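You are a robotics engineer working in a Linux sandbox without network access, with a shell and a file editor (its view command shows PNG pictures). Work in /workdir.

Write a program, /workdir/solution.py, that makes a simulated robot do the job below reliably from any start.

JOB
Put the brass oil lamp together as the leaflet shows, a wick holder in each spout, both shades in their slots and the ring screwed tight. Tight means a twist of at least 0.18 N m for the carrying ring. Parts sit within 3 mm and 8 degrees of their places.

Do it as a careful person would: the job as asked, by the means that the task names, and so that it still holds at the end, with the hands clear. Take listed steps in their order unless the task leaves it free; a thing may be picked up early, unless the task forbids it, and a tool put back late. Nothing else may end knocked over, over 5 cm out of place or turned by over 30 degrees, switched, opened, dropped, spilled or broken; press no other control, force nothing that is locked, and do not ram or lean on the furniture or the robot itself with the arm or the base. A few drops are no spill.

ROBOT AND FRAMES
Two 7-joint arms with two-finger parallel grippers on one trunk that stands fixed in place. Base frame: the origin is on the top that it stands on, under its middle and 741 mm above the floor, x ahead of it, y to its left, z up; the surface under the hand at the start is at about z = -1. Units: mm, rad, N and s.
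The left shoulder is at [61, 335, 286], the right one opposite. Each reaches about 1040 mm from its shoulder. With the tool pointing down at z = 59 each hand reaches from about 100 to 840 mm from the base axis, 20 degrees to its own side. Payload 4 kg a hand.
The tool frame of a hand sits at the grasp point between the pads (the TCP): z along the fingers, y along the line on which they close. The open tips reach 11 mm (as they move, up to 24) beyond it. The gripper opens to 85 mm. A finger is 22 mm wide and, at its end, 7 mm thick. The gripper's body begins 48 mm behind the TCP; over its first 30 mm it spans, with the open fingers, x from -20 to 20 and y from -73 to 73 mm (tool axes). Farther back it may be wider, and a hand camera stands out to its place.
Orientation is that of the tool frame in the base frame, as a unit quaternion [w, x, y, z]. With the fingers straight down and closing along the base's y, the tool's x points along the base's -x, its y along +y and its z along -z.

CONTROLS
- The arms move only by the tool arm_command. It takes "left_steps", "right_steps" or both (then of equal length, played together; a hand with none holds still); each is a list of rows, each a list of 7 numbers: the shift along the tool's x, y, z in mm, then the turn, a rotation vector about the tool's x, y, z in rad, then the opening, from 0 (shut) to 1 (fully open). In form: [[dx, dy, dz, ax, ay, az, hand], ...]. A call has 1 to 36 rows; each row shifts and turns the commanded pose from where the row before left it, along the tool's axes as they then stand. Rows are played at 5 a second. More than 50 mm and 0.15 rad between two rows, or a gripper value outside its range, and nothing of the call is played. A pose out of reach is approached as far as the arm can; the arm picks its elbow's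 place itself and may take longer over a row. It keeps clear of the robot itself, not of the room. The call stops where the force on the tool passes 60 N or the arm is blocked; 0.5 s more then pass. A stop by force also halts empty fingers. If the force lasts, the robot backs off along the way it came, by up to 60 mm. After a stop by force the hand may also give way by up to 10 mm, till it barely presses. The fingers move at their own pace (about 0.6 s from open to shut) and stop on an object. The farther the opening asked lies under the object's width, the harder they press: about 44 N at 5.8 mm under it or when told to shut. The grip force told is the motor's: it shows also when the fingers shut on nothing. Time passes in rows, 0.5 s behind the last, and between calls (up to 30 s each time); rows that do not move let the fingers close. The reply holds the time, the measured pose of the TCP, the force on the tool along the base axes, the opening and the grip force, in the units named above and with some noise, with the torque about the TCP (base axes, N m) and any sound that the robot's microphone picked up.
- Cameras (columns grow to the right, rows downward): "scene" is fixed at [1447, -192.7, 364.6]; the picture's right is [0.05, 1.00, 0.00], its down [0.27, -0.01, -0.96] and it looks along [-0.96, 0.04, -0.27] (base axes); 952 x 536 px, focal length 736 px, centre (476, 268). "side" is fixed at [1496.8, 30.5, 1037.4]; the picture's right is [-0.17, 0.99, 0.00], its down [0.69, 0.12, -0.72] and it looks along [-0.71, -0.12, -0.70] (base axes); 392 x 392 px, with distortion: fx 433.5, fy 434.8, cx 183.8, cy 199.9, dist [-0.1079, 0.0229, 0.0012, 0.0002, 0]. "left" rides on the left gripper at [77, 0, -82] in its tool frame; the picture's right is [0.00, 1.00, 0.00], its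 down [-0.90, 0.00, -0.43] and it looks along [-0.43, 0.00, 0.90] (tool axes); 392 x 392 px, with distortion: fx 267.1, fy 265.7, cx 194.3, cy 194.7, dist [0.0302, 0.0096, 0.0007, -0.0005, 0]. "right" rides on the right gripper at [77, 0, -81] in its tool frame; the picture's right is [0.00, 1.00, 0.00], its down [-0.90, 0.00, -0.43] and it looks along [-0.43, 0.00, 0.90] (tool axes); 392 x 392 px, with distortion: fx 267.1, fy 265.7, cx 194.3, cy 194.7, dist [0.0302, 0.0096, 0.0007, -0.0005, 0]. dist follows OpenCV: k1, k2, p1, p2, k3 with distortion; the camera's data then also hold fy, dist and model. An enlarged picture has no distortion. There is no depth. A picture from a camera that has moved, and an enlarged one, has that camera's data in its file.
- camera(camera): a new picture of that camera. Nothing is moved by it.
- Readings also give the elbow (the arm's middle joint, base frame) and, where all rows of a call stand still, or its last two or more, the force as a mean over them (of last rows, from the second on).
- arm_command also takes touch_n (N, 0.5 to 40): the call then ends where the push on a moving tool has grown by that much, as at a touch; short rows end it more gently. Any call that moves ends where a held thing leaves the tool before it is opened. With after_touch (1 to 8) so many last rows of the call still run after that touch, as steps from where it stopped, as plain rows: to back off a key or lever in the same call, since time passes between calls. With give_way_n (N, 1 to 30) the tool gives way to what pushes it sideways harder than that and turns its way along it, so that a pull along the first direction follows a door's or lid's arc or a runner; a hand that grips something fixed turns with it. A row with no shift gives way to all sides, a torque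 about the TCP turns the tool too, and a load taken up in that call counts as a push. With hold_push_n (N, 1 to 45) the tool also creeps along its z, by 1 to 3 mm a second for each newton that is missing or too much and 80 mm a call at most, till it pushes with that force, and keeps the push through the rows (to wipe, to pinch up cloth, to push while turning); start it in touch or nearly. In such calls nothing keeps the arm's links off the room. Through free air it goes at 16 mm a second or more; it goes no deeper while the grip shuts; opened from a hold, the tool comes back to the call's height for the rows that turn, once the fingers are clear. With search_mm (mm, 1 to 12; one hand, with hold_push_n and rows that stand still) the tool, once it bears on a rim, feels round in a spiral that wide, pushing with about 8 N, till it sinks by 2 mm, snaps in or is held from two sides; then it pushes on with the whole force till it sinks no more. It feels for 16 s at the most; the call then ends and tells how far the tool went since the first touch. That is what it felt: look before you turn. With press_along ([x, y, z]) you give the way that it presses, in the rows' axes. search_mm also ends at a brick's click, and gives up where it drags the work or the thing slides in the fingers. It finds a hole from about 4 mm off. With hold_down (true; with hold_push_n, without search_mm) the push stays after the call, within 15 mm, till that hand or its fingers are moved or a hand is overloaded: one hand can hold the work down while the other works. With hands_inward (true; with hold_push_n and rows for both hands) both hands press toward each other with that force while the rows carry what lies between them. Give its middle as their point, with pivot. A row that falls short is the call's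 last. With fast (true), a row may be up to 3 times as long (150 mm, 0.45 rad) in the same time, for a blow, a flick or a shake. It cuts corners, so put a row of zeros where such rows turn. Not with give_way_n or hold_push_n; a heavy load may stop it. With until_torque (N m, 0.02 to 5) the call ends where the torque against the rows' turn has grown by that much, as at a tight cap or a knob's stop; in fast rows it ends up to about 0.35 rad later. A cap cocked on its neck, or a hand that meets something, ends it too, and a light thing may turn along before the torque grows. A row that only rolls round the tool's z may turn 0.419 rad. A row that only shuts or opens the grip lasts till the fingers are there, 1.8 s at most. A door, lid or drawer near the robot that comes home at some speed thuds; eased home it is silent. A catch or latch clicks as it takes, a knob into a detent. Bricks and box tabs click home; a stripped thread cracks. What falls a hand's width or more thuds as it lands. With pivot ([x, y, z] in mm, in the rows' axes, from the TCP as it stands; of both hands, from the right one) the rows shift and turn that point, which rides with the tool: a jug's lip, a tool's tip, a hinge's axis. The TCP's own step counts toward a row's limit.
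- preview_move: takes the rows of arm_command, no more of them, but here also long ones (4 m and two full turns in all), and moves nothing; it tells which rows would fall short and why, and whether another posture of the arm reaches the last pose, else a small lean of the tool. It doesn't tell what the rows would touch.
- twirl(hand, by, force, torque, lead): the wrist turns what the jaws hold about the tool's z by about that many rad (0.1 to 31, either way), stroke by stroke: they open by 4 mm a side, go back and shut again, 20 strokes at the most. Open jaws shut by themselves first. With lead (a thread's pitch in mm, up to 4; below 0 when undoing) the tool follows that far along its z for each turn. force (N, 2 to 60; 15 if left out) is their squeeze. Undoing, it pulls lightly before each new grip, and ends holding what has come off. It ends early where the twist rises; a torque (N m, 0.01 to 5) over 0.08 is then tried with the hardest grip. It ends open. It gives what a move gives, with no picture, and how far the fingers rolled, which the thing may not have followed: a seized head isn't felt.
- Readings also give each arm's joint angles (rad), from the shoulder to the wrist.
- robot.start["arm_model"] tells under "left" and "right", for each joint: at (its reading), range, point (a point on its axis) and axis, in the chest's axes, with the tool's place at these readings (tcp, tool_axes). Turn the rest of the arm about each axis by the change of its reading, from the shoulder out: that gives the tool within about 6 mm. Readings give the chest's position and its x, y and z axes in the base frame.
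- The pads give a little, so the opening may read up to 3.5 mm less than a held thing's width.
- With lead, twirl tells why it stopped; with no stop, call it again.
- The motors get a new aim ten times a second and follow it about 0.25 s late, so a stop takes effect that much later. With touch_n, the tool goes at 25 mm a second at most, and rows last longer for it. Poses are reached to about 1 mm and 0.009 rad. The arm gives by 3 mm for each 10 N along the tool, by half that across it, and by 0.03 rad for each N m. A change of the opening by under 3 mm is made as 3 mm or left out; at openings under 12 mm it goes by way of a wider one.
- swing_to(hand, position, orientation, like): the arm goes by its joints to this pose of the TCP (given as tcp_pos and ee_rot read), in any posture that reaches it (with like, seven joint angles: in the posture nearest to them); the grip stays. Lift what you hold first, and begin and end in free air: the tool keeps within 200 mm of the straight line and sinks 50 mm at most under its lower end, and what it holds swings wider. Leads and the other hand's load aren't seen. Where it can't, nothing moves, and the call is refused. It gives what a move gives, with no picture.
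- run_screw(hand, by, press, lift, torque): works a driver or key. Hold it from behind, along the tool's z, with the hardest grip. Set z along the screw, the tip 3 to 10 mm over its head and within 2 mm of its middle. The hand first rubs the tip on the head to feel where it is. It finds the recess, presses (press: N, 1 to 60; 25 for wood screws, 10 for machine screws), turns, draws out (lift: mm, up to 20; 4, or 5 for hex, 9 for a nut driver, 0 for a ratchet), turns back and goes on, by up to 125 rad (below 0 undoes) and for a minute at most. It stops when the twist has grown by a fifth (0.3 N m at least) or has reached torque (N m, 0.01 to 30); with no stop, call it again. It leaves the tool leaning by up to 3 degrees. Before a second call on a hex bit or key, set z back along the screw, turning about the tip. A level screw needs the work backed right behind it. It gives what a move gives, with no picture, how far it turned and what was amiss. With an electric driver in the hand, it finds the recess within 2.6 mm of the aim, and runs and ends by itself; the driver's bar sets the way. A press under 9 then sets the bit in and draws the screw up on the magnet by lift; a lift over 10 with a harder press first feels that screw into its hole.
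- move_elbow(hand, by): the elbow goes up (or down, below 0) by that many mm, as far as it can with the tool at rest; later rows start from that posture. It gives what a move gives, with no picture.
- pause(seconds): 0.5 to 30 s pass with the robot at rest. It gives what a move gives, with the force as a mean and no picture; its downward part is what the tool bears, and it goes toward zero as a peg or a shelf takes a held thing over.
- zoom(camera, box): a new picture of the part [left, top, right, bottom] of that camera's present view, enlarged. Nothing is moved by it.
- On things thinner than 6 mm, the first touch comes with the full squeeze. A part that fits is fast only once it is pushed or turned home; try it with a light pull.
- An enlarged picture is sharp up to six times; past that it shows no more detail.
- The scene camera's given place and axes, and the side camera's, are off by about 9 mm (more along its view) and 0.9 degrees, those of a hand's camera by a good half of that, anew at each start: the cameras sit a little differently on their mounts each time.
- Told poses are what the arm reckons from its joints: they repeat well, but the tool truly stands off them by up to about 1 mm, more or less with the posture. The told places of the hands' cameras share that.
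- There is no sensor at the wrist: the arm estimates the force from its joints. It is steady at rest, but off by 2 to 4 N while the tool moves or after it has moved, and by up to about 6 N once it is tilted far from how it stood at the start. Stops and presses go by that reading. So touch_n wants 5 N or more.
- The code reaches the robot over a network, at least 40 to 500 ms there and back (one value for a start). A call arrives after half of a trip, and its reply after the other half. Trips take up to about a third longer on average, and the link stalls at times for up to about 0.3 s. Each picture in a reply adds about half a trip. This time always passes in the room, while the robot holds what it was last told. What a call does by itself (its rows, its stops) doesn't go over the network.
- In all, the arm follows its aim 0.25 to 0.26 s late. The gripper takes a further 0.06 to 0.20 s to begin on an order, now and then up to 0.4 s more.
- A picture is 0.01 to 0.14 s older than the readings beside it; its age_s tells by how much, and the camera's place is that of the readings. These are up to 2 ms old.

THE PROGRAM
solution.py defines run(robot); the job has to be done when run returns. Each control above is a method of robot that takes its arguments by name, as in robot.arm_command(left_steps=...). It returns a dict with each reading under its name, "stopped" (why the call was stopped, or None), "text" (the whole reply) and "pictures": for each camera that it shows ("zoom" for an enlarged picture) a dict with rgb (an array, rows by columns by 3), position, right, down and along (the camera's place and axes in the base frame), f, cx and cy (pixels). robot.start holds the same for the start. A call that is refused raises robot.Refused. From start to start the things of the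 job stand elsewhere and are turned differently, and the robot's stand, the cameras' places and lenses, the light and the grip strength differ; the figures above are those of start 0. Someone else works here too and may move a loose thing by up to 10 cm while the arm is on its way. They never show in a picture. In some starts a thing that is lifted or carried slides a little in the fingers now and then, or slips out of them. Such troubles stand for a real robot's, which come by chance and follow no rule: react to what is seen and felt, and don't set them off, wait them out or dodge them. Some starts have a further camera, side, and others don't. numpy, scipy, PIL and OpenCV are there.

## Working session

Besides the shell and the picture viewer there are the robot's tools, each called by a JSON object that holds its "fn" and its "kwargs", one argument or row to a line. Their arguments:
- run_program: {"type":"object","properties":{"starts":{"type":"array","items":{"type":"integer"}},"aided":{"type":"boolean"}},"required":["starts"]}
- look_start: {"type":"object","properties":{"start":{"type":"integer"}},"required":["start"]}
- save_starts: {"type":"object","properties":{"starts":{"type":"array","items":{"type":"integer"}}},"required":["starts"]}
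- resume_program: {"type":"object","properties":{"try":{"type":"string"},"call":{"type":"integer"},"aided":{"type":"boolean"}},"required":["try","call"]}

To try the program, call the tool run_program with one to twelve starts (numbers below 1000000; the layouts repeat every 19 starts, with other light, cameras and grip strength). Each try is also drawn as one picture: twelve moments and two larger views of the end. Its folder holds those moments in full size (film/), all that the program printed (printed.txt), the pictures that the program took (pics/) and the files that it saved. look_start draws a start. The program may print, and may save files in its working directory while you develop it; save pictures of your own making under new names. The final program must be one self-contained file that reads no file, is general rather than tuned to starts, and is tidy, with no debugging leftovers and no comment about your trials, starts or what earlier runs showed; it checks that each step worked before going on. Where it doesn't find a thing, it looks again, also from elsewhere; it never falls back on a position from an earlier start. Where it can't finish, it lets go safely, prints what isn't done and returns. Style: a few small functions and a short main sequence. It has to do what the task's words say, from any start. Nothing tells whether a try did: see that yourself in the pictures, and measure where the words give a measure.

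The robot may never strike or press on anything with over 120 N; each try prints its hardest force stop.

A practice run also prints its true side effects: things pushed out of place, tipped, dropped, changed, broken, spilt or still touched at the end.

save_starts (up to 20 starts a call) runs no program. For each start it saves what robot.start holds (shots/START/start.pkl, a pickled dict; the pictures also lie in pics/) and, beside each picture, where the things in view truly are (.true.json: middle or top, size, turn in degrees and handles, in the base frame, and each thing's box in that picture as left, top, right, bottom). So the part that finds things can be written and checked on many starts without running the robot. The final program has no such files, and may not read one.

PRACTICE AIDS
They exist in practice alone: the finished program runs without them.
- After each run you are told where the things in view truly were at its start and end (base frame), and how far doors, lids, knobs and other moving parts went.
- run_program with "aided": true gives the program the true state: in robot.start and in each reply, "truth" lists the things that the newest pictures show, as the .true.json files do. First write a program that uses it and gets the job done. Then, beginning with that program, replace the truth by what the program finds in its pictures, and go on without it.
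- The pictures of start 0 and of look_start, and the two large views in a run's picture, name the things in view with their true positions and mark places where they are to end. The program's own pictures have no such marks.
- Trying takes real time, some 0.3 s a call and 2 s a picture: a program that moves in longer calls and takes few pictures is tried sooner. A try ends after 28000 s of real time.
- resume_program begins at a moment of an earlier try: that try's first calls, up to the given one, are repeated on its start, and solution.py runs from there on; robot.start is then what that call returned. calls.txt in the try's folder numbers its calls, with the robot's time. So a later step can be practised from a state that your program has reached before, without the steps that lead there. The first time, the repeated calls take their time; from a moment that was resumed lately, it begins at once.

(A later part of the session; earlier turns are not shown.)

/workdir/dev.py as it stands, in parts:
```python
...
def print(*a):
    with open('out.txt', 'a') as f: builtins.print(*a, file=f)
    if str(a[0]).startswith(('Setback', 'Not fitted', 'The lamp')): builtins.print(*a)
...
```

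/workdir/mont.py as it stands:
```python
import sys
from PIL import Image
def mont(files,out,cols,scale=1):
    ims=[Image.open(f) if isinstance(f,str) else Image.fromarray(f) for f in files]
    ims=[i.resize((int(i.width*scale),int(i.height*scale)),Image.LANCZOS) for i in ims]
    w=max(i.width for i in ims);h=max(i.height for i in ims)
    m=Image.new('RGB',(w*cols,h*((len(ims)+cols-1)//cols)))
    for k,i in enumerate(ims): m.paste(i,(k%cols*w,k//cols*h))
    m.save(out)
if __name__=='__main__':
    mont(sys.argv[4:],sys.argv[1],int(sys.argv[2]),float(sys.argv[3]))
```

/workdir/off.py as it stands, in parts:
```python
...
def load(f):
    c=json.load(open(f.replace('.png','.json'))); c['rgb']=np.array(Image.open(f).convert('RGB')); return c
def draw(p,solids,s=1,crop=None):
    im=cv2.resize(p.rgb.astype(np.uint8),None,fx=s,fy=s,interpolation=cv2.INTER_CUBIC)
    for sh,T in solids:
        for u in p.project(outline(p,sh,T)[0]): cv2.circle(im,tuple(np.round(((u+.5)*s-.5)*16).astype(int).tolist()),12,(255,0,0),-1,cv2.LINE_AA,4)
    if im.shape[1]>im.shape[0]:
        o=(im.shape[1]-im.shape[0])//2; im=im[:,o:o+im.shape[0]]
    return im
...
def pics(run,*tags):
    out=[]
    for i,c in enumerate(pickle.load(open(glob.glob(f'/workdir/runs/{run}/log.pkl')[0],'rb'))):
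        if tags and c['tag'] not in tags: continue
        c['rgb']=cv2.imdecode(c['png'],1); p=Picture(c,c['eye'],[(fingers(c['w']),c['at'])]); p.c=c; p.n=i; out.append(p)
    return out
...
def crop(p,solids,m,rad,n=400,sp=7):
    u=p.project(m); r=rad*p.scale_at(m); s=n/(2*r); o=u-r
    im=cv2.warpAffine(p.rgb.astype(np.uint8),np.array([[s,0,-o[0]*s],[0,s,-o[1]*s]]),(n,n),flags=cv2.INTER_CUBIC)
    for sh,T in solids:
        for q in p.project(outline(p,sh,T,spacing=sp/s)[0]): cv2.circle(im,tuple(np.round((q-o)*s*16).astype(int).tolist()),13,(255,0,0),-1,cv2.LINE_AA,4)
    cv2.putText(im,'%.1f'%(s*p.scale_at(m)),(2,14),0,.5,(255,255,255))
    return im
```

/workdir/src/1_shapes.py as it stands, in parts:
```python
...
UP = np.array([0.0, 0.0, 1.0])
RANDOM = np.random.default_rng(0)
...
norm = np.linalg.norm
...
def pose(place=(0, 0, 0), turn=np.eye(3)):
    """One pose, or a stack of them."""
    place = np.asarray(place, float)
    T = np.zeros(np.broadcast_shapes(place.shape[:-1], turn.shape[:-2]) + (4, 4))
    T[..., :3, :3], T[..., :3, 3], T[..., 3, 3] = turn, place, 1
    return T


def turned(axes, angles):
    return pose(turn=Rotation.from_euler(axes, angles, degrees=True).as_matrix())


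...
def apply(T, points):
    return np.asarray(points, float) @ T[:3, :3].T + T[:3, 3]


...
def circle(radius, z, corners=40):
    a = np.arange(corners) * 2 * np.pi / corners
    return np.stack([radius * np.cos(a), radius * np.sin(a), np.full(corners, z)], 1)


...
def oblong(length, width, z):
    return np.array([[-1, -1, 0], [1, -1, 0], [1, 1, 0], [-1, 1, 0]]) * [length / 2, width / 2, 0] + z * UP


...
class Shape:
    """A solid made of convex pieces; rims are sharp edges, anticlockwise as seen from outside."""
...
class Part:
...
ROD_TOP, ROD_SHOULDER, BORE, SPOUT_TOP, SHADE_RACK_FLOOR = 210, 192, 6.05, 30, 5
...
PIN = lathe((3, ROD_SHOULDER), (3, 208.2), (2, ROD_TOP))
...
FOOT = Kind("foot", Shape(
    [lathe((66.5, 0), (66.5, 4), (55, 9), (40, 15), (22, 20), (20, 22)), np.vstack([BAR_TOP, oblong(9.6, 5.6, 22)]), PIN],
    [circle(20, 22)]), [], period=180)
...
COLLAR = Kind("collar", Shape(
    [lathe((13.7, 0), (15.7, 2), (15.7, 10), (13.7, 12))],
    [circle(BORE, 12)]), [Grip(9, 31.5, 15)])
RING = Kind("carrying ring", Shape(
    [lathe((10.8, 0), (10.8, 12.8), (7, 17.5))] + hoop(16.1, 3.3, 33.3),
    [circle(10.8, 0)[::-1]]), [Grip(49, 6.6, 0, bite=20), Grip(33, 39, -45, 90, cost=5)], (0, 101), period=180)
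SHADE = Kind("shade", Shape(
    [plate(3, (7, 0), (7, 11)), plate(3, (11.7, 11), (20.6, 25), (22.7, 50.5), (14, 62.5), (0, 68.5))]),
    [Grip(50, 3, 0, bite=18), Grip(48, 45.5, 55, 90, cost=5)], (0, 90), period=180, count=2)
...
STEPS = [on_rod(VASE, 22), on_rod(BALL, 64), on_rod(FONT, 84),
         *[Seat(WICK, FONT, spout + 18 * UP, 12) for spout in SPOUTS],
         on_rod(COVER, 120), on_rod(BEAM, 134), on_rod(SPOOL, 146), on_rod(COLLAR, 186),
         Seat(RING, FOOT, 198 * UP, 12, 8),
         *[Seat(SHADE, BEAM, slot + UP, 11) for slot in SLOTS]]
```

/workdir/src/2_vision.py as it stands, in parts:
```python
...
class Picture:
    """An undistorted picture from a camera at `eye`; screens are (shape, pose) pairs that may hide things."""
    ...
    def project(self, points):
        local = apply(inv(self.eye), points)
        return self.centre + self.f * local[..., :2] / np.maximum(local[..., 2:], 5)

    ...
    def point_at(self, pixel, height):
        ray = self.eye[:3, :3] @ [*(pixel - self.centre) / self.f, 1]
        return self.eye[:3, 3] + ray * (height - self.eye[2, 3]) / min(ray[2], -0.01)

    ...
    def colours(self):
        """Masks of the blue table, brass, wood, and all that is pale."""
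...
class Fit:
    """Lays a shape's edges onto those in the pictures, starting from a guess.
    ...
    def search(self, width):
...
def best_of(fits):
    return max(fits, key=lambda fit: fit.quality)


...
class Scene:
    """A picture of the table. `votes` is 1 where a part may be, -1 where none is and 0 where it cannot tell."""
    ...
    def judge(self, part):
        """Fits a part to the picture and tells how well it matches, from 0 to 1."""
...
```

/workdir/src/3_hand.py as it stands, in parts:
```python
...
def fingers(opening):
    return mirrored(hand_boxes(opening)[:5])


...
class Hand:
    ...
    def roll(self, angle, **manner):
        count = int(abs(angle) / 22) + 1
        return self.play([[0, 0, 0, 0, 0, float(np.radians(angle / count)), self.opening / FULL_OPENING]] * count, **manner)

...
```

```bash
cd /workdir && cat > lg.sh <<'EOF'
# sh lg.sh RUN FROMPATTERN NLINES [SKIP]: compact log excerpt
awk -v p="$2" 'index($0,p){f=1} f' runs/$1/out.txt | tail -n +$((${4:-0}+1)) | head -$3 | sed -E 's/ +/ /g; s/\[ /[/g; s/ \]/]/g; s/; the commanded pose.*//; s/the force on the tool changed by as much as was asked/TOUCH/; s/ \((left|right) hand\)//; s/([0-9]\.[0-9])[0-9]( -?[0-9.]+ -?1[78][0-9])[.0-9]*\]/\1\2]/' | cut -c1-${W:-230}
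EOF
for s in 1 13 19; do grep -n -E 'heard|leant|left the tool|blocked' runs/012_start$s/out.txt | sed -E 's/ +/ /g' | cut -c1-250; done; sh lg.sh 012_start19 'screw_tight' 1; grep -E ' roll .*' runs/012_start19/out.txt | grep -v 'w 5[45]' | sed -E 's/ +/ /g;s/ q \[[^]]*\]//' | cut -c1-170
```

```text
184:#292 t400.5 stay l [127.4 -87.9 131.6] [ -59.43 -0.36 -179.93] w 28.5 F [0.3, -0.6, 1.4] Mz 0.25 q [ 1.2 0.5 -0.3 1.8 0.2 0.8 -0.6] heard: thud
185:#294 t402.8 let_go l [126.8 -88.1 207.4] [ -59.43 -0.45 -179.87] w 28.5 F [0.5, -0.2, -0.2] Mz 0.12 q [ 1.1 0.4 -0.4 1.7 0.2 1. -0.5] heard: thud, thud, thud, thud
158:#229 t345.8 lower l [ 412. -224.4 130.8] [-71.45 -10.38 179.12] w 14.8 F [1.9, 1.1, 5.2] Mz 0.11 q [ 0.6 1. -0.9 1.1 0.8 1.2 -0.2] heard: thud, thud
160:#230 t346.9 stay l [ 411.6 -223.8 129.4] [-71.45 -10.38 179.12] w 27.6 F [2.2, -0.4, 0.5] Mz -0.06 q [ 0.6 1. -1. 1.1 0.8 1.2 -0.2] heard: thud, thud
161:#232 t348.7 let_go l [ 409.9 -212.6 204.2] [-71.45 -10.54 179.1 ] w 27.6 F [1.8, -1.0, -1.4] Mz -0.14 q [ 0.6 1. -1. 1.1 0.8 1.3 -0.2] heard: thud, thud, thud, thud
159:#230 t338.4 lower r [ 345.5 -166.1 133.5] [ -36.41 -9.87 -179.89] w 14.8 F [0.5, 0.4, 0.0] Mz 0.18 q [ 0.5 0.3 -0.2 2.2 0.4 0.6 -1.6] heard: thud, thud, thud stopped in row 4 (right hand): the force on the tool changed by as much as was asked; th
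#384 t575.1 roll r [ 407.7 -154.1 249.8] [ -67.16 -1.3 -179.68] w 6.8 F [0.8, -4.2, 7.4] Mz 0.06
#389 t589.8 roll r [ 407.2 -152.9 247.9] [ -67. -1.15 -179.65] w 6.5 F [-1.9, -1.6, 7.8] Mz 0.26
#394 t602.7 roll r [ 407.1 -152.6 247.6] [ -67.16 -0.95 -179.37] w 6.5 F [-2.2, -2.3, 5.2] Mz 0.11
#399 t618.3 roll r [ 407.4 -153.4 247.8] [ -67.01 -1.27 -179.43] w 6.5 F [2.0, -3.2, 5.5] Mz 0.24
#404 t632.0 roll r [ 407.1 -152.6 247.5] [ -66.91 -1.05 -179.72] w 6.8 F [-1.3, 1.4, 5.3] Mz 0.14
#409 t647.3 roll r [ 407.1 -152.8 248.3] [-42.82 -0.87 179.97] w 6.8 F [0.3, 0.5, 0.3] Mz 0.23 stopped in row 8 (right hand): the torque grew by the amount asked; the com
#410 t648.1 roll r [ 407.1 -152.8 248.3] [ -52.82 -0.87 -179.95] w 6.8 F [0.0, 0.1, 0.4] Mz 0.17
#416 t662.0 roll r [ 407.5 -153.3 248.2] [ -67.16 -0.89 -179.68] w 6.8 F [-1.1, -0.4, 5.7] Mz 0.28
#421 t676.8 roll r [ 407.3 -153.2 247.5] [ -67.32 -0.92 -179.52] w 6.8 F [-2.7, -1.6, 7.2] Mz 0.21
#426 t686.9 roll r [ 407.3 -153. 247.8] [ 49.44 0.18 179.33] w 6.8 F [-0.7, 0.1, -0.2] Mz 0.11 stopped in row 4 (right hand): the torque grew by the amount asked; the com
#427 t687.8 roll r [ 407.3 -153. 247.8] [ 39.88 0.23 179.35] w 6.8 F [-0.7, -0.5, -0.1] Mz 0.42
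#429 t690.9 roll r [ 407.4 -153. 247.7] [ 14.48 -0.03 179.3 ] w 6.8 F [-0.3, 0.2, -0.2] Mz -0.08 stopped in row 2 (right hand): the torque grew by the amount asked; the c
#430 t691.7 roll r [ 407.4 -153. 247.7] [ 6.19 0.03 179.43] w 6.8 F [0.3, -1.4, 0.8] Mz 0.65
#432 t696.5 roll r [ 407.9 -153.1 247.5] [ -67.41 -0.6 -179.87] w 6.8 F [-1.4, -1.1, 5.7] Mz 0.54
#437 t705.7 roll r [ 407.3 -151.9 248.3] [ 90.08 0.49 -179.68] w 6.8 F [-1.5, -1.1, -0.1] Mz -0.12 stopped in row 2 (right hand): the torque grew by the amount asked; the
#438 t706.6 roll r [ 407.2 -151.5 248.3] [ 81.56 0.41 -179.95] w 6.8 F [0.7, 0.3, 0.6] Mz 0.5
#440 t711.3 roll r [ 407.6 -151.9 248. ] [ 6.31 0.13 179.66] w 6.8 F [-0.2, -0.7, -0.3] Mz 0.0 stopped in row 4 (right hand): the torque grew by the amount asked; the com
#441 t712.2 roll r [ 407.7 -151.6 248. ] [ -2.64 0.11 179.65] w 6.8 F [-0.1, -0.7, -1.2] Mz 0.61
```

```bash
cd /workdir && sh lg.sh 012_start19 '#227 ' 5; sh lg.sh 012_start13 '#227 ' 5;  sh lg.sh 012_start1 '#288 ' 7; cat > /tmp/v.py <<'EOF'
import sys; sys.path.insert(0,'/workdir')
from off import *
ims=[]
for s,n in ((19,59),(19,60),(13,58),(13,59)):
    p=pics(f'012_start{s}')[n]; ims.append(cv2.resize(draw(p,[]),(300,300)))
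    print(s,n,[(t['name'][:8],t['centre'],t['tilt']) for t in p.c['truth'] if any(k in t['name'] for k in('wick h','oil font','foot'))])
mont(ims,'/tmp/a.png',4)
EOF
python /tmp/v.py
```

```text
#227 t333.5 settle r [346.4 -166. 151.9] [-36.4 -9.87 -179] w 14.8 F [0.0, -1.4, 0.3] Mz 0.27 q [0.5 0.3 -0.2 2.2 0.4 0.7 -1.6]
#228 t334.4 settle r [346.2 -165.8 152.2] [-36.4 -9.84 -179] w 14.8 F [0.0, -1.4, 0.4] Mz 0.28 q [0.5 0.3 -0.2 2.2 0.4 0.7 -1.6]
#229 t337.0 lower r [345.7 -166.4 134.9] [-36.4 -9.84 -179] w 14.8 F [1.3, -0.1, 0.0] Mz 0.38 q [0.5 0.3 -0.2 2.2 0.4 0.6 -1.6]
#230 t338.4 lower r [345.5 -166.1 133.5] [-36.4 -9.87 -179] w 14.8 F [0.5, 0.4, 0.0] Mz 0.18 q [0.5 0.3 -0.2 2.2 0.4 0.6 -1.6] heard: thud, thud, thud stopped in row 4: TOUCH
 home True [-0.4 0.04 -0.46]
#227 t341.9 settle l [412.1 -223.6 150.5] [-71.4 -10.45 179] w 14.8 F [1.1, 0.3, 1.0] Mz -0.08 q [0.6 1. -1. 1.1 0.8 1.2 -0.2]
#228 t344.5 lower l [411.8 -223.4 132.9] [-71.4 -10.29 179] w 14.8 F [1.9, 1.0, 1.4] Mz 0.12 q [0.6 1. -0.9 1.1 0.8 1.2 -0.2]
#229 t345.8 lower l [412. -224.4 130.8] [-71.4 -10.38 179] w 14.8 F [1.9, 1.1, 5.2] Mz 0.11 q [0.6 1. -0.9 1.1 0.8 1.2 -0.2] heard: thud, thud
 home True [-0.06 -0.42 -2.18]
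#230 t346.9 stay l [411.6 -223.8 129.4] [-71.4 -10.38 179] w 27.6 F [2.2, -0.4, 0.5] Mz -0.06 q [0.6 1. -1. 1.1 0.8 1.2 -0.2] heard: thud, thud
19 59 [('lamp foo', [408.0, -156.0, 101.0], 0), ('oil font', [408.0, -157.0, 98.0], 0), ('wick hol', [399.0, -96.0, 116.0], 0), ('wick hol', [336.0, -158.0, 144.0], 0), ('wick hol', [418.0, -218.0, 116.0], 0), ('wick hol', [469.0, -146.0, 116.0], 0)]
19 60 [('lamp foo', [407.0, -153.0, 101.0], 0), ('oil font', [408.0, -153.0, 98.0], 0), ('wick hol', [314.0, -100.0, 3.0], 90), ('wick hol', [348.0, -167.0, 116.0], 0), ('wick hol', [563.0, -44.0, 3.0], 90), ('wick hol', [473.0, -207.0, 3.0], 90)]
13 58 [('lamp foo', [424.0, -165.0, 95.0], 0), ('oil font', [424.0, -165.0, 92.0], 0), ('wick hol', [363.0, -152.0, 111.0], 0), ('wick hol', [436.0, -104.0, 111.0], 0), ('wick hol', [406.0, -214.0, 140.0], 1), ('wick hol', [485.0, -177.0, 111.0], 0)]
13 59 [('lamp foo', [424.0, -165.0, 95.0], 0), ('oil font', [424.0, -164.0, 92.0], 0), ('wick hol', [346.0, 12.0, -2.0], 90), ('wick hol', [-52.0, 2195.0, -723.0], 166), ('wick hol', [412.0, -225.0, 111.0], 0), ('wick hol', [528.0, -225.0, -2.0], 90)]
```

View /tmp/a.png

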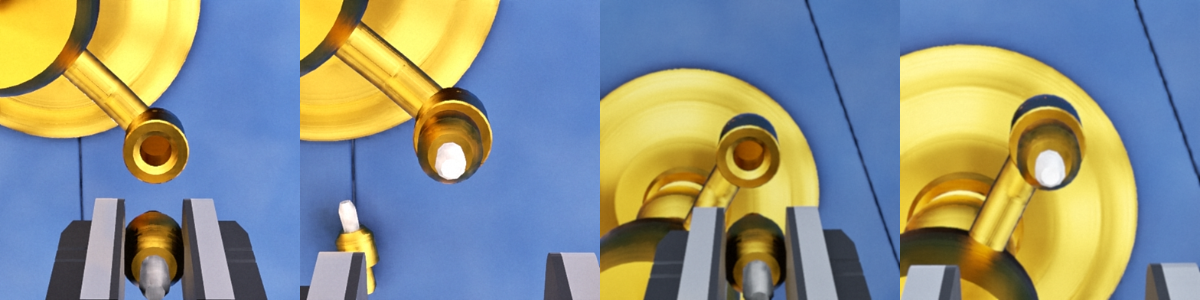

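```bash
cd /workdir && W=170 sh lg.sh 012_start1 '#289 ' 5; echo S5; grep -v '^#' runs/012_start5/out.txt | grep -E -A7 '== font cover' | head -14 | cut -c1-100 | tr '\n' ';'; echo; W=170 sh lg.sh 012_start5 '== font ' 12; echo S7; grep -v '^#' runs/012_start7/out.txt | awk '/== collar/{f=1} f' | grep -v table | sed 's/ q \[.*\( [0-9. ]\{4\}\)\]/\1/; s/  */ /g' | cut -c1-130 | head -14
```

```text
#289 t395.7 settle l [127.3 -88. 153.8] [-59.3 -0.3 -179] w 14.8 F [1.2, -0.2, 0.3] Mz 0.28 q [1.2 0.5 -0.4 1.8 0.2 0.9 -0.6]
#290 t398.3 lower l [127.2 -88.5 135.5] [-59.3 -0.3 -179] w 14.8 F [0.9, -0.4, 0.9] Mz 0.18 q [1.2 0.5 -0.3 1.8 0.2 0.8 -0.6]
#291 t399.5 lower l [126.9 -88.8 133.7] [-59.4 -0.36 -179] w 14.8 F [0.2, 0.8, 3.5] Mz 0.28 q [1.2 0.5 -0.3 1.8 0.2 0.8 -0.6]
 home True [-0.91 -0.32 -1.86]
#292 t400.5 stay l [127.4 -87.9 131.6] [-59.4 -0.36 -179] w 28.5 F [0.3, -0.6, 1.4] Mz 0.25 q [1.2 0.5 -0.3 1.8 0.2 0.8 -0.6] heard: thud
S5
== font cover [358.05 -95.29  -3.96] [-0.  0. -0.] cpu 42 call 244;   plans 0;   plans 0;   plans 0;   plans 0;   plans 0;   plans 0;   plans 578;--;== font cover [358.05 -95.29  -3.96] [-0.  0. -0.] cpu 45 call 267;   plans 0;   plans 0;   plans 0;   plans 0;
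== font [488.84 -601.86 -0.15] [46.3 -0. -0.] cpu 27 call 103
 plans 14
#105 t156.7 travel l [344.1 -352.7 360.3] [-81.3 -52.52 -179] w 44.9 F [0.1, 1.1, -1.5] Mz -0.41 q [0.5 0.8 -1.2 1.4 -2.1 -0.6 2.7]
#106 t166.3 swing l [379.7 559.9 379.9] [30.1 -0.25 -179] w 44.9 F [2.0, 0.0, -0.7] Mz 0.11 q [-0.6 0.2 0. 1.4 -0. 1.5 0.1]
#110 t172.2 set_out r [512.5 -576. 92.6] [-133.3 -30.18 179] w 68.4 F [-0.8, -0.4, 2.0] Mz 0.16 q [-0.1 0.9 0.3 1.3 0.2 1.2 -2.1]
 plan right take [-133.7 30.] leave [-155.51 30.] w 55.5 [-9. -0. 24.56]
#113 t173.9 take r [499.5 -586.1 66.4] [-133.4 -29.86 -179] w 68.4 F [0.0, 0.3, 1.2] Mz 0.15 q [-0.1 0.9 0.3 1.4 0.2 1.1 -2.1]
#115 t176.6 take r [489.9 -596.5 25.4] [-133.3 -29.67 -179] w 68.4 F [-0.8, 0.0, 2.2] Mz 0.16 q [-0.1 1. 0.4 1.4 0.2 1. -2.1]
#116 t178.0 stay r [490.5 -596.5 26.2] [-133.3 -29.72 -179] w 0.0 F [-1.0, 0.0, 5.1] Mz 0.13 q [-0.1 1. 0.4 1.4 0.2 1. -2.1]
 !! take the font is not in the hand
 !! advance the font is not in the hand
Setback: the font is not in the hand.
S7
== collar [ 89.91 241.61 -12.29] [ 0. 0. -0.] cpu 48 call 316
 plans 130
 plan right take [90. 40.] leave [89.4 40. ] w 31.5 [-10.79 -0. 24.54]
 took [ 88.75 243.83 -12.11] [90. 0. 0.] err [ 0.75 1.83 -3.11] true yaw -8.0 tilt 0 pic 75 q [0.93]
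 in hand moved [ 2.69 0.13 -5.26] [-0.41 0.2 -0.35] err [ 0.9 -0.75 2.93] true yaw -8.0 tilt 0 pic 76 0.87
 seat [ 536.71 -120.77 173.7 ] [119.22 0. 0. ] moved [1.28 0.72] 0.2 err [ 1.71 0.23 -3.3 ] true yaw -65.0 tilt 0 pic 77 0.82
 home False [-1.37 -1.19 5.05]
 in hand moved [ 0.15 -0.03 -0.52] [-0.01 0.19 -0.01] err [ 0.99 -0.89 2.71] true yaw -10.0 tilt 0 pic 78 0.89
 seat [ 536.14 -120.72 173.7 ] [119.63 0. 0. ] moved [-0.57 0.05] 0.4 err [ 1.14 0.28 -3.3 ] true yaw -65.0 tilt 0 pic 79 0.88
 home False [-0.4 -1.61 5.6 ]
 in hand moved [ 0.11 -0.02 -0.36] [0.01 0.22 0.01] err [ 0.13 -0.69 2.05] true yaw -10.0 tilt 1 pic 80 0.9 
 seat [ 536.1 -120.55 173.7 ] [120.46 0. 0. ] moved [-0.04 0.17] 0.8 err [ 1.1 0.45 -3.3 ] true yaw -65.0 tilt 0 pic 81 0.83
 home False [-0.58 -1.74 4.71]
 !! advance the collar does not go home
```

```bash
cd /workdir && cat > ih.py <<'EOF'
"""in-hand stats: python ih.py RUNGLOB"""
import sys,re,glob,numpy as np,collections
np.set_printoptions(precision=1,suppress=True,linewidth=200)
V=lambda s:np.array(s.split(),float); D=collections.defaultdict(list)
for f in sorted(glob.glob(f'runs/{sys.argv[1]}/out.txt')):
    first=False
    for l in open(f):
        if l.startswith('=='): k=l[3:l.index('[')].strip()
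        if l.startswith('   plan '): m=re.findall(r'\[([^\]]*)\]',l); h,t=np.radians(V(m[1]))
        if l.startswith('   took') and 'err' in l: e0=V(re.search(r'err \[([^\]]*)',l)[1]); first=True
        if l.startswith('   in hand') and first and 'err' in l:
            first=False; m=re.findall(r'\[([^\]]*)\]',l); mv,rot,e=map(V,m[:3])
            up=mv[0]*np.sin(t)-mv[2]*np.cos(t); fw=mv[0]*np.cos(t)+mv[2]*np.sin(t); ef=e[0]*np.cos(h)+e[1]*np.sin(h)
            slip=e[2]-up-e0[2]; D[k].append([e[2],ef,slip]); tilt=int(re.search(r'tilt (\d+)',l)[1])
            if abs(slip)>2.5 or 2<tilt<80 or abs(ef)>2.2: print(f[5:-8],k,'true drop %.1f fit up %.1f fw %.1f errz %.1f errfw %.1f'%(slip,up,fw,e[2],ef),'tilt',tilt,'rot',rot,re.search(r'pic \d+',l)[0],'q',V(m[3]).max())
for k,v in D.items(): v=np.array(v); print(k,len(v),'errz,errfw,drop mean',v.mean(0),'sd',v.std(0))
EOF
python ih.py '012*'
```

```text
012_start0 carrying ring true drop 0.2 fit up 1.5 fw 3.1 errz -0.3 errfw 1.0 tilt 6 rot [-3.7 -3.6  3.1] pic 81 q 0.86
012_start6 wick holder true drop 3.7 fit up 0.5 fw 0.9 errz 2.5 errfw -0.7 tilt 179 rot [-0.1  2.9 -0.2] pic 60 q 0.64
vase 7 errz,errfw,drop mean [0.2 0.2 0.1] sd [0.3 0.5 0.4]
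ball 7 errz,errfw,drop mean [ 3.1 -0.5  0.3] sd [0.5 0.4 0.6]
font 7 errz,errfw,drop mean [-0.3  0.4 -0. ] sd [0.5 0.7 1.1]
wick holder 29 errz,errfw,drop mean [0.  0.2 0.1] sd [1.2 0.7 0.8]
font cover 14 errz,errfw,drop mean [-0.5  0.4  0. ] sd [0.6 0.4 0.2]
shade arm 6 errz,errfw,drop mean [-1.2  0.3 -0.2] sd [1.  0.6 0.8]
spool 6 errz,errfw,drop mean [-0.3  0.3  0. ] sd [0.8 0.3 0.4]
collar 7 errz,errfw,drop mean [ 0.5  0.4 -0.4] sd [1.5 0.8 0.3]
carrying ring 8 errz,errfw,drop mean [-0.8  0.4 -0.3] sd [0.7 0.7 0.8]
shade 5 errz,errfw,drop mean [-1.9 -0.  -0.2] sd [0.9 0.6 0.3]
```

```bash
cd /workdir && echo S1; grep -v '^#' runs/012_start1/out.txt | awk '/== carrying/{f=1} f' | grep -v -E 'table|advance|Setback' | sed 's/  */ /g' | cut -c1-140 | head -16; echo S6;  grep -v '^#' runs/012_start6/out.txt | awk '/== shade \[/{f=1} f' | grep -v -E 'advance|Setback|seat|in hand' | sed 's/  */ /g' | cut -c1-140 | head -16; echo S13; grep -v '^#' runs/012_start13/out.txt | awk '/== carrying/{f=1} f' | grep -v -E 'table|advance|Setback' | sed 's/  */ /g' | cut -c1-140 | head -10
```

```text
S1
== carrying ring [325.42 298.17 5.99] [-136.65 -0.14 100.19] cpu 62 call 398
 plans 0
 plans 0
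 plans 0
 plans 0
 plans 0
 plans 0
 plans 100
 plan right take [-46.65 -4.81] leave [-0. -4.] w 39 [32.84 0. 9.27]
 took [323.4 297.09 6.08] [-136.15 0.08 100.38] err [ 0.44 -1.22 2.33] true yaw -137.0 tilt 101 pic 104 q [0.72]
 in hand moved [-0.63 0.15 2.01] [-0.5 0.06 -0.26] err [ 0.43 0.27 -0.49] true yaw -90.0 tilt 102 pic 105 q [0.9 0.91 0.93 0.92 0.91 0.91 0.
== carrying ring [280. 150. 6.31] [-90. 0. 101.] cpu 67 call 421
 plans 0
 plans 8
 plan right take [180. -36.] leave [120. 65.] w 39 [-22.91 -0. 32.75]
 !! take the carrying ring is not as it was
S6
== shade [207.8 105.89 -1.07] [147.8 -0. 0.85] cpu 60 call 465
 plans 109
 plan right take [147.8 0. ] leave [144.87 0. ] w 3 [ 0. -0. 56.54]
 took [204.55 105.72 -1.01] [144.81 -0.3 0.65] err [-0.07 -0.06 -1.77] true yaw 144.0 tilt 0 pic 87 q [0.59 0.51 0.53 0.87 0.84]
 home True [ 0.38 0.47 -0.18]
== shade [264.29 62.61 -1.03] [146.62 -0.8 2.37] cpu 63 call 488
 plans 104
 plan right take [146.65 0.8 ] leave [143.73 0. ] w 3 [ 0. -0. 56.54]
 !! take the shade is not as it was
 table -6.1 foot [ 364.99 -154.99 -6.06] [-46.23 0. 0. ] missing ['shade'] []
 table -6.1 foot [ 364.99 -154.99 -6.06] [-46.23 0. 0. ] missing ['shade'] []
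 table -6.1 foot [ 364.99 -154.99 -6.06] [-46.23 0. 0. ] missing ['shade'] []
 table -6.1 foot [ 364.99 -154.99 -6.06] [-46.23 0. 0. ] missing ['shade'] []
 table -6.1 foot [ 364.99 -154.99 -6.06] [-46.23 0. 0. ] missing [] [('shade', 269, 69, 1)]
== shade [269.51 69.1 -1.04] [133.36 -0.09 -1.14] cpu 103 call 692
 plans 106
S13
== carrying ring [178.16 222.13 4.18] [ 36.09 -0.22 100.94] cpu 50 call 336
 plans 0
 plans 0
 plans 0
 plans 0
 plans 0
 plans 0
 plans 55
 plan right take [126.09 15.94] leave [165. 16.] w 39 [29.15 -0. 21.68]
 !! take the carrying ring is not in the hand
```

```bash
cd /workdir && W=200 sh lg.sh 012_start13 '== carrying' 32 8 | grep -v plans; cat > /tmp/v.py <<'EOF'
import sys; sys.path.insert(0,'/workdir')
from off import *
ims=[]
for s,name,kind in ((1,'carrying ring',RING),(6,'lamp shade',SHADE),(13,'carrying ring',RING)):
    ps=[p for p in pics(f'012_start{s}','take') if p.c['fits'] and p.c['fits'][-1][0]==('RING' if kind is RING else 'SHADE')]
    for p in ps[(s!=13):][:2]:
        f=p.c['fits'][-1]; m=apply(f[1],kind.shape.middle); ims.append(crop(p,[(kind.shape,f[1])],m,40,200))
        sc=Scene(p,-6); print(s,p.n,round(f[2],2),round(sc.judge(Part(kind,f[3])),2)); p.rgb=np.dstack([(sc.votes>0)*255,p.colours.brass*255,(sc.votes==0)*255]); ims.append(crop(p,[],m,40,200))
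mont(ims,'/tmp/a.png',6)
EOF
python /tmp/v.py
```

```text
#338 t510.7 travel l [406.2 -153.3 359.1] [-29.2 -18.92 178] w 44.4 F [0.6, 0.3, 2.7] Mz -0.15 q [0.6 0.6 -0.9 1.1 0.7 1.4 -0.8]
#339 t514.6 swing l [379.9 560. 379.7] [30.1 -0.08 179] w 44.4 F [1.6, -0.3, 0.2] Mz -0.06 q [-0.7 0.2 -0.1 1.4 0. 1.5 0.1]
#343 t520.5 set_out r [211.2 182. 88.3] [126.1 -15.68 179] w 52.4 F [0.5, 0.5, -0.5] Mz 0.14 q [0.7 0.8 -0.8 1.7 0.5 0.7 0.6]
 plan right take [126.09 15.94] leave [165. 16.] w 39 [29.15 -0. 21.68]
#346 t522.2 take r [203.8 187.7 60.7] [126.4 -16.09 -179] w 52.4 F [0.4, 0.0, 0.3] Mz 0.19 q [0.7 0.9 -0.7 1.7 0.5 0.6 0.6]
#348 t524.9 take r [200.2 194.8 17.4] [126.5 -15.42 -179.95] w 52.4 F [0.4, -0.7, 0.8] Mz 0.18 q [0.8 1. -0.7 1.7 0.6 0.6 0.6]
#349 t526.5 stay r [199.6 194.2 18.] [126.7 -15.42 -179] w 12.8 F [-0.7, -0.6, 0.7] Mz 0.16 q [0.8 1. -0.7 1.7 0.6 0.6 0.6]
 !! take the carrying ring is not in the hand
 !! advance the carrying ring is not in the hand
Setback: the carrying ring is not in the hand.
#350 t528.2 stay r [200. 194.4 17.6] [126.7 -15.52 -179] w 52.0 F [1.2, -1.3, -2.0] Mz 0.08 q [0.8 1. -0.7 1.7 0.6 0.6 0.6]
#352 t530.4 let_go r [209.2 181.2 90.1] [126.6 -15.48 179] w 52.0 F [0.6, -0.9, -2.5] Mz 0.09 q [0.7 0.8 -0.8 1.7 0.5 0.7 0.6]
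#354 t533.6 travel r [209.4 181.4 359.8] [126.6 -15.58 179] w 52.0 F [-0.1, -0.7, -0.9] Mz 0.14 q [0.7 0.6 -0.9 1.2 0.3 1.4 0.7]
#355 t534.9 stay r [209.4 181.4 359.7] [126.6 -15.58 179] w 84.8 F [-0.1, -0.7, -0.8] Mz 0.13 q [0.7 0.6 -0.9 1.2 0.3 1.4 0.7]
== carrying ring [179.23 217.89 3.98] [2.4 -0.13 100.43] cpu 55 call 358
#359 swing_to REFUSED it found no way there; nothing moved
 !! set_out the right arm cannot swing there
 !! advance the right arm cannot swing there
Setback: the right arm cannot swing there.
#360 t538.3 stay r [209.4 181.4 359.7] [126.6 -15.58 179] w 84.8 F [-0.1, -0.7, -1.0] Mz 0.14 q [0.7 0.6 -0.9 1.2 0.3 1.4 0.7]
#363 t543.2 swing r [379.4 -560.5 380.3] [-29.9 -0.11 -179] w 84.8 F [1.2, 1.1, -0.3] Mz 0.09 q [-0.6 0.2 -0. 1.4 0. 1.5 0.1]
#365 t546.6 survey l [421.2 94.3 379.1] [-25.3 -16.59 -179] w 85.2 F [2.7, 1.4, 1.3] Mz -0.13 q [0. 0.1 -0.7 1.6 0.1 1.2 -0.3]
#370 t551.2 survey l [223.5 189. 380.3] [37.8 6.53 179] w 85.2 F [3.7, -0.6, 2.3] Mz -0.14 q [-0.2 -0.3 -0.5 1.8 -0.2 1.6 -1.]
#376 t557.0 swing l [380.5 560.7 379.9] [30.2 0.03 179] w 85.2 F [1.5, -1.5, 2.8] Mz -0.04 q [-0.6 0.2 0. 1.4 -0. 1.5 0.1]
#378 t558.5 survey r [366.2 -546.5 380.] [-20.8 -17.69 179] w 84.8 F [2.5, -0.7, -0.1] Mz 0.08 q [-0.7 -0.1 0. 1.7 -0.1 1.2 0.4]
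#388 t564.5 survey r [681.7 -331.3 380.6] [-23.9 -28.9 -179] w 84.8 F [1.0, -0.1, -0.3] Mz -0.04 q [-0. 0.4 -0.2 1.2 0.4 1.1 -0.7]
#392 t568.7 survey r [488.2 -150.9 380.1] [11.2 -26.93 179] w 84.8 F [-0.2, 2.0, -0.4] Mz 0.01 q [0. 0.1 -0.5 1.7 0.2 1. -0.4]
#397 t572.3 survey r [168.1 -141.6 379.4] [-11.2 5.65 -179] w 84.8 F [0.3, -0.5, 1.1] Mz 0.08 q [0.1 -0.3 -0.6 1.8 -0.2 1.6 -0.8]
 table -8.8 foot [423.86 -164.45 -8.84] [22.59 0. 0.] missing [] [('shade', 260, 116, 2), ('shade', 314, 68, 1), ('carry', 180, 197, 100)]
== carrying ring [179.23 217.89 3.98] [2.4 -0.13 100.43] cpu 60 call 399
1 106 0.52 0.54
1 125 0.23 0.13
6 91 0.58 0.33
6 218 0.8 0.5
13 76 0.8 0.81
13 105 0.72 0.79
```

View /tmp/a.png

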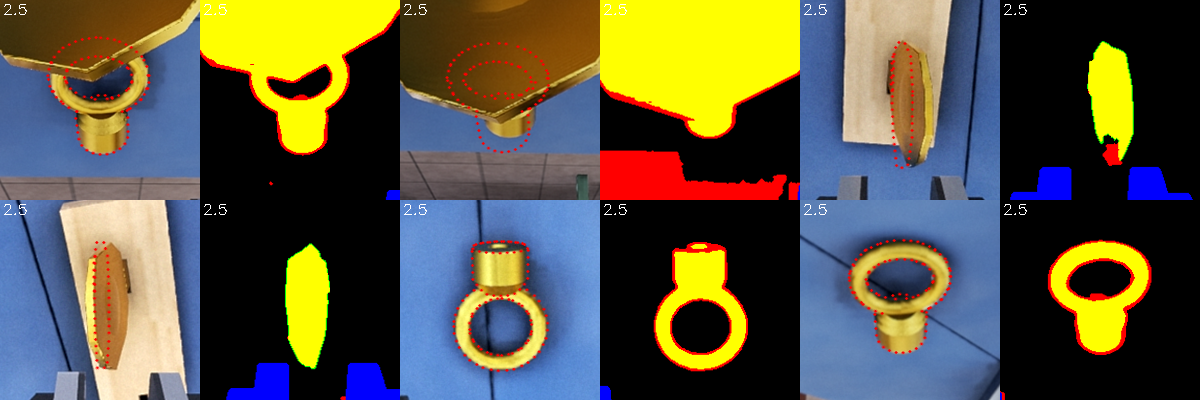

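```bash
cd /workdir && W=190 sh lg.sh 012_start13 'cpu 60 call 399' 30 | grep -v -E 'plans|advance|Setback' | tail -15; cat > /tmp/v.py <<'EOF'
import sys; sys.path.insert(0,'/workdir')
import pickle,numpy as np
for s in (0,1,5,6,7,13,19):
    L=pickle.load(open(f'runs/012_start{s}/log.pkl','rb')); seen={}
    for i,c in enumerate(L):
        for t in c['truth'] or []:
            if t['centre'][2]<45 or 'foot' in t['name'] or 'leaflet' in t['name']:
                k=t['name']; P=seen.setdefault(k,[])
                if all(np.linalg.norm(np.subtract(t['centre'],p))>3.5 for p in P):
                    if len(P)>={'wick holder':4,'lamp shade':2}.get(k,1): print(s,'pic',i,c['tag'],c['t'],k,t['centre'],t['yaw'],t['tilt'])
                    P.append(t['centre'])
EOF
python /tmp/v.py
```

```text
#411 t592.8 take l [179.2 139.2 76.8] [-86.6 41.47 -177] w 38.8 F [3.2, 0.6, 3.2] Mz 0.26 q [0.9 0.9 -0.6 2. 0.5 1.3 -0.3]
 took [178.37 219.18 4.48] [-178.12 1.61 -101.73] err [0.37 1.4 1.13] true yaw 1.0 tilt 101 pic 105 q [0. 0. 0. 0.72]
#413 t598.1 travel l [298.3 -44.3 45.4] [-164.5 -59.95 179] w 38.8 F [2.8, 1.2, 0.2] Mz 0.09 q [0. 1.7 -1.4 1.3 0.5 1.5 1.7]
 in hand moved [0.4 0.22 1.01] [2.77 -0.03 -1.68] err [-1.63 0.55 -0.83] true yaw -72.0 tilt 0 pic 106 q [0.7 0.72 0.79 0.83 0.83 0.82 0.83]
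#416 t600.2 put_down l [300. -45.2 36.1] [-168.2 -60.35 -179] w 38.8 F [3.6, -0.8, -0.5] Mz -0.07 q [0.1 1.7 -1.4 1.2 0.5 1.5 1.8]
#417 t602.9 lower l [299.9 -45.3 26.6] [-168.2 -60.35 -179] w 38.8 F [2.9, -0.5, 2.5] Mz 0.04 q [0.1 1.7 -1.4 1.2 0.5 1.5 1.8] stopped in row 9: TOUCH
#418 t604.1 stay l [299.9 -45.3 26.5] [-168.2 -60.35 -179] w 51.6 F [3.3, -0.3, 2.0] Mz 0.04 q [0.1 1.7 -1.4 1.2 0.5 1.5 1.8]
#420 t606.0 let_go l [351.3 -36.1 71.8] [-168.2 -60.35 -179] w 51.6 F [2.9, -0.5, 0.8] Mz -0.25 q [0.1 1.6 -1.4 1. 0.5 1.7 1.8]
== carrying ring [280. -50. -8.84] [105. 0. 0.] cpu 62 call 420
 !! set_out the left hand is boxed in
#421 t606.9 stay l [351.7 -35.1 71.6] [-168.2 -60.35 -179] w 51.6 F [2.7, 0.3, 0.6] Mz -0.14 q [0.1 1.6 -1.4 1. 0.5 1.7 1.8]
 !! survey the left hand is boxed in
#424 t608.5 stay l [351.7 -35.1 71.6] [-168.2 -60.35 -179] w 51.6 F [2.8, 0.4, 0.8] Mz -0.15 q [0.1 1.6 -1.4 1. 0.5 1.7 1.8]
== carrying ring [280. -50. -8.84] [105. 0. 0.] cpu 63 call 426
 !! set_out the left hand is boxed in
0 pic 39 is_seated 135.3 vase turning [408.0, -155.0, 42.0] 140.0 0
0 pic 82 take 627.8 carrying ring [520.0, 30.0, 26.0] -15.0 0
1 pic 63 is_seated 163.0 vase turning [172.0, -132.0, 34.0] -51.0 0
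1 pic 87 is_seated 402.8 wick holder [672.0, -446.0, -740.0] -106.0 106
1 pic 88 take 408.4 wick holder [665.0, -444.0, -741.0] -103.0 90
1 pic 105 look_in_hand 584.7 carrying ring [252.0, 150.0, 19.0] -90.0 102
1 pic 106 take 600.2 carrying ring [255.0, 151.0, -1.0] -90.0 101
5 pic 36 is_seated 103.5 vase turning [352.0, -409.0, 43.0] -121.0 0
5 pic 42 look_around 186.2 oil font [446.0, -656.0, 18.0] 46.0 0
5 pic 67 look_in_hand 375.1 spool turning [460.0, -90.0, 39.0] -42.0 0
5 pic 68 take 387.8 spool turning [459.0, -91.0, 20.0] -42.0 0
5 pic 69 look_in_hand 399.4 spool turning [400.0, 9.0, 40.0] -42.0 0
5 pic 70 look_around 416.9 spool turning [400.0, 9.0, 20.0] -43.0 0
5 pic 90 look_in_hand 486.4 spool turning [359.0, 30.0, 40.0] -27.0 0
5 pic 91 look_around 506.0 spool turning [360.0, 29.0, 20.0] -27.0 0
5 pic 103 look_in_hand 550.8 spool turning [439.0, -50.0, 40.0] -24.0 1
5 pic 104 take 565.0 spool turning [439.0, -51.0, 20.0] -23.0 0
5 pic 105 look_in_hand 576.1 spool turning [360.0, 50.0, 40.0] -23.0 0
5 pic 106 look_around 595.9 spool turning [359.0, 50.0, 20.0] -23.0 0
5 pic 126 look_in_hand 641.4 spool turning [419.0, -31.0, 40.0] -37.0 0
5 pic 127 take 654.0 spool turning [419.0, -31.0, 20.0] -38.0 0
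5 pic 128 look_in_hand 664.7 spool turning [340.0, 49.0, 40.0] -23.0 0
5 pic 129 look_around 682.8 spool turning [339.0, 49.0, 20.0] -23.0 0
6 pic 37 is_seated 115.9 vase turning [365.0, -154.0, 38.0] -92.0 0
6 pic 60 look_in_hand 342.6 wick holder [199.0, -30.0, 30.0] 161.0 179
6 pic 61 take 355.0 wick holder [201.0, -29.0, 14.0] 162.0 180
6 pic 61 take 355.0 lamp shade [267.0, 69.0, 35.0] 144.0 12
6 pic 82 look_in_hand 553.5 carrying ring [380.0, 110.0, 42.0] 136.0 0
6 pic 83 take 577.2 carrying ring [380.0, 112.0, 23.0] 136.0 0
7 pic 38 is_seated 139.2 vase turning [536.0, -119.0, 34.0] -98.0 0
7 pic 82 look_in_hand 676.9 wooden collar [320.0, -168.0, 12.0] -161.0 1
7 pic 83 look_around 690.2 wooden collar [319.0, -170.0, -3.0] -161.0 0
13 pic 35 is_seated 106.1 vase turning [425.0, -165.0, 33.0] 54.0 0
13 pic 59 is_seated 348.7 wick holder [346.0, 12.0, -2.0] -54.0 90
13 pic 59 is_seated 348.7 wick holder [-52.0, 2195.0, -723.0] 126.0 166
13 pic 59 is_seated 348.7 wick holder [528.0, -225.0, -2.0] 89.0 90
13 pic 60 take 366.4 wick holder [-64.0, 2237.0, -742.0] 11.0 90
13 pic 77 look_around 534.9 carrying ring [179.0, 192.0, -2.0] 1.0 101
13 pic 106 look_in_hand 598.1 carrying ring [280.0, -50.0, 36.0] -72.0 0
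13 pic 107 look_around 606.9 carrying ring [281.0, -50.0, 18.0] -75.0 0
19 pic 36 is_seated 110.0 vase turning [408.0, -155.0, 39.0] 136.0 0
19 pic 60 is_seated 341.7 wick holder [314.0, -100.0, 3.0] 66.0 90
19 pic 60 is_seated 341.7 wick holder [563.0, -44.0, 3.0] 104.0 90
19 pic 60 is_seated 341.7 wick holder [473.0, -207.0, 3.0] 97.0 90
19 pic 78 look_in_hand 526.2 carrying ring [520.0, 32.0, 43.0] 0.0 1
19 pic 79 take 548.6 carrying ring [519.0, 30.0, 23.0] 0.0 0
```

```bash
cd /workdir
grep -n -B12 -A4 'tilt 179 pic 60' runs/012_start6/out.txt | sed -E 's/ +/ /g; s/ q \[.*//; s/ F \[.*//' | cut -c1-130 | grep -v plans; grep -E '^   seat ' runs/012*/out.txt runs/009*/out.txt | python -c "
import sys,re,numpy as np,collections
D=collections.defaultdict(list)
for l in sys.stdin:
    m=re.findall(r'\[([^\]]*)\]',l); z=float(m[0].split()[2]); y=float(m[1].split()[0]); t=re.search(r'true yaw (\S+)',l)
    if t: D[min((22,64,84,102,120,134,146,186,198),key=lambda h:abs(h-5-z))].append(round((y-float(t[1])+90)%180-90))
for k in sorted(D): print(k,D[k])"
```

```text
146-#213 t319.3 travel r [339.8 -94.1 360.5] [ -2.56 -10.2 -179.66] w 27.7
147-#214 t323.1 swing r [ 379.5 -560.8 379.2] [-29.8 -0.25 179.95] w 27.7
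148-#218 t329.0 set_out l [ 83.7 -79.4 91.8] [-106.94 25.1 179.9 ] w 27.7
149- plan left take [-106.7 -24.97] leave [-165. 65.] w 14.8 [-12.3 -0. 29.06]
150-#221 t330.8 take l [ 85.1 -66.5 64.7] [-104.89 24.89 -179.96] w 27.7
151-#223 t333.9 take l [ 89.1 -54.4 22. ] [-105.04 24.81 -179.9 ] w 27.7
152-#224 t335.0 stay l [ 89.5 -54.5 22.1] [-104.94 24.8 -179.87] w 14.8
153-#225 t337.3 take l [ 81.6 -79.3 92.3] [-105.08 24.95 179.91] w 14.8
154- took [ 94.99 -31.97 1.22] [-99.03 89.95 5.96] err [-0.8 -1.84 -1.76] true yaw 164.0 tilt 90 pic 59
155-#227 t342.6 travel l [220.9 -24.8 36.6] [-164.84 -65.3 179.97] w 14.8
156: in hand moved [ 0.83 -0.61 0.58] [-0.08 2.85 -0.18] err [ 0.87 -0.53 2.47] true yaw 161.0 tilt 179 pic 60
157-#230 t344.6 put_down l [220.1 -24.2 26.2] [-164.96 -62.1 -179.79] w 14.8
158-#231 t346.6 lower l [221.1 -24.1 22.1] [-164.75 -62.09 -179.92] w 14.8
159-#232 t347.7 stay l [221. -24.1 22.1] [-164.96 -62.1 -179.79] w 27.7
160-#234 t349.8 let_go l [271.8 -10.2 64.8] [-164.75 -62.09 -179.92] w 27.7
22 [0, 3, 5, 1, -3, 1, -3, 2, -2]
64 [5, -3, -3, 2, -2, 1, 3, 2, 2, 3, 0]
84 [1, 3, 1, -1, 4, 4, 4, 0]
102 [-1, 0, 0, 0, -1, 0, 1, 0, 0, 0, 0, 0, 0, 1, -1, 0, 0, 0, 0, -1, 0, 0, 0, 0, 0, 0, -1, -1, 0, 0, 0, 0]
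120 [-4, 2, 1, -2, -1, 1, -4, -1]
134 [-4, 0, 0, 1, 0, 1, 0, 0, 1, 0, 4, -6, 0, 1, 0]
146 [4, 1, -2, 1, -2, -1]
186 [-69, 1, -10, 73, 5, 4, 5, 5, 11, 4]
198 [-85, -78, -10, -26]
```

```bash
cd /workdir && cat > /tmp/v.py <<'EOF'
import sys; sys.path.insert(0,'/workdir')
from off import *
L=pickle.load(open(f'runs/012_start6/log.pkl','rb'))
print([(i,t['tilt']) for i,c in enumerate(L[:63]) for t in c['truth'] or [] if t['name']=='lamp shade' and t['centre'][0]>240][-5:])
data=[]
for run in ['012_start%d'%s for s in (0,1,5,6,7,13,19)]+['009_start4','009_start11']:
    P=pics(run,'look_at_seat','look_in_hand')
    for a,p in zip(P,P[1:]):
        if p.c['tag']=='look_at_seat' and p.c['fits'][0][0]=='ROD_END':
            h=max(a.c['fits'],key=lambda f:f[2]); kind=globals()[h[0]]
            if kind in (COLLAR,RING): continue
            b=max(p.c['fits'],key=lambda f:f[2]); t=[t for t in p.c['truth'] if 'foot' in t['name']][0]
            data.append((dict(rgb=p.rgb.astype(np.uint8),f=p.f,cx=p.c['cx'],cy=p.c['cy']),p.eye,p.c['w'],p.c['at'],h[0],h[1],b[1],t['yaw'],t['centre']))
pickle.dump(data,open('/tmp/rod.pkl','wb')); print(len(data))
EOF
python /tmp/v.py; cat > /tmp/r.py <<'EOF'
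import sys; sys.path.insert(0,'/workdir')
from off import *
D=pickle.load(open('/tmp/rod.pkl','rb'))
def model(l,w,bev,length,sh=192):
    top=oblong(l,w,sh-bev); sides=[np.array([b,a,a-length*UP,b-length*UP]) for a,b in zip(top,np.roll(top,-1,0))]
    inner=oblong(l-2*bev,w-2*bev,sh)
    return Shape([np.vstack(sides+[inner]),PIN],sides+[circle(2,ROD_TOP)]+[inner]*(bev>0))
for args in eval(sys.argv[1]):
    M=model(*args); E=[]
    for d,e,w,at,hk,hp,b,yaw,c in D:
        p=Picture(d,e,[(fingers(w),at),(globals()[hk].shape,hp)])
        top=apply(b,210*UP); top=p.point_at(p.project(top),c[2]+105)
        g=pose(top-210*UP)@turned('z',yaw+RANDOM.normal()*3)
        for s in STEPS:
            if s.kind is globals()[hk]: break
            if s.carrier is FOOT: p.screens.append((s.kind.shape,pose(top-210*UP)@turned('z',yaw)@pose(s.place)))
        f=best_of(Fit(M,g,[p],(1,1,.3,.2,.2,6)) for _ in range(3))
        E.append(((np.degrees(np.arctan2(f.pose[1,0],f.pose[0,0]))-yaw+90)%180-90,f.quality))
    E=np.array(E); print(args,'rms %.2f mean %.2f q %.3f'%(np.sqrt((E[:,0]**2).mean()),E[:,0].mean(),E[:,1].mean()),flush=True)
EOF
(python /tmp/r.py "[(9.6,5.6,0,50),(9.6,5.6,0,170),(10,6,.5,170),(9.6,5.6,.4,170)]" > /tmp/o1 & python /tmp/r.py "[(10,6,0,170),(9.8,5.8,.4,170),(9.6,5.6,0,170,191.3),(9.3,5.3,0,170)]"; wait); cat /tmp/o1
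```

```text
[(58, 0), (59, 0), (60, 0), (61, 12), (62, 12)]
49
(10, 6, 0, 170) rms 2.62 mean 0.49 q 0.850
(9.8, 5.8, 0.4, 170) rms 2.39 mean 0.50 q 0.862
(9.6, 5.6, 0, 170, 191.3) rms 1.92 mean 0.28 q 0.899
(9.3, 5.3, 0, 170) rms 2.70 mean -0.02 q 0.861
(9.6, 5.6, 0, 50) rms 1.99 mean 0.54 q 0.877
(9.6, 5.6, 0, 170) rms 2.03 mean 0.34 q 0.901
(10, 6, 0.5, 170) rms 3.11 mean 0.60 q 0.822
(9.6, 5.6, 0.4, 170) rms 1.84 mean 0.44 q 0.872
```

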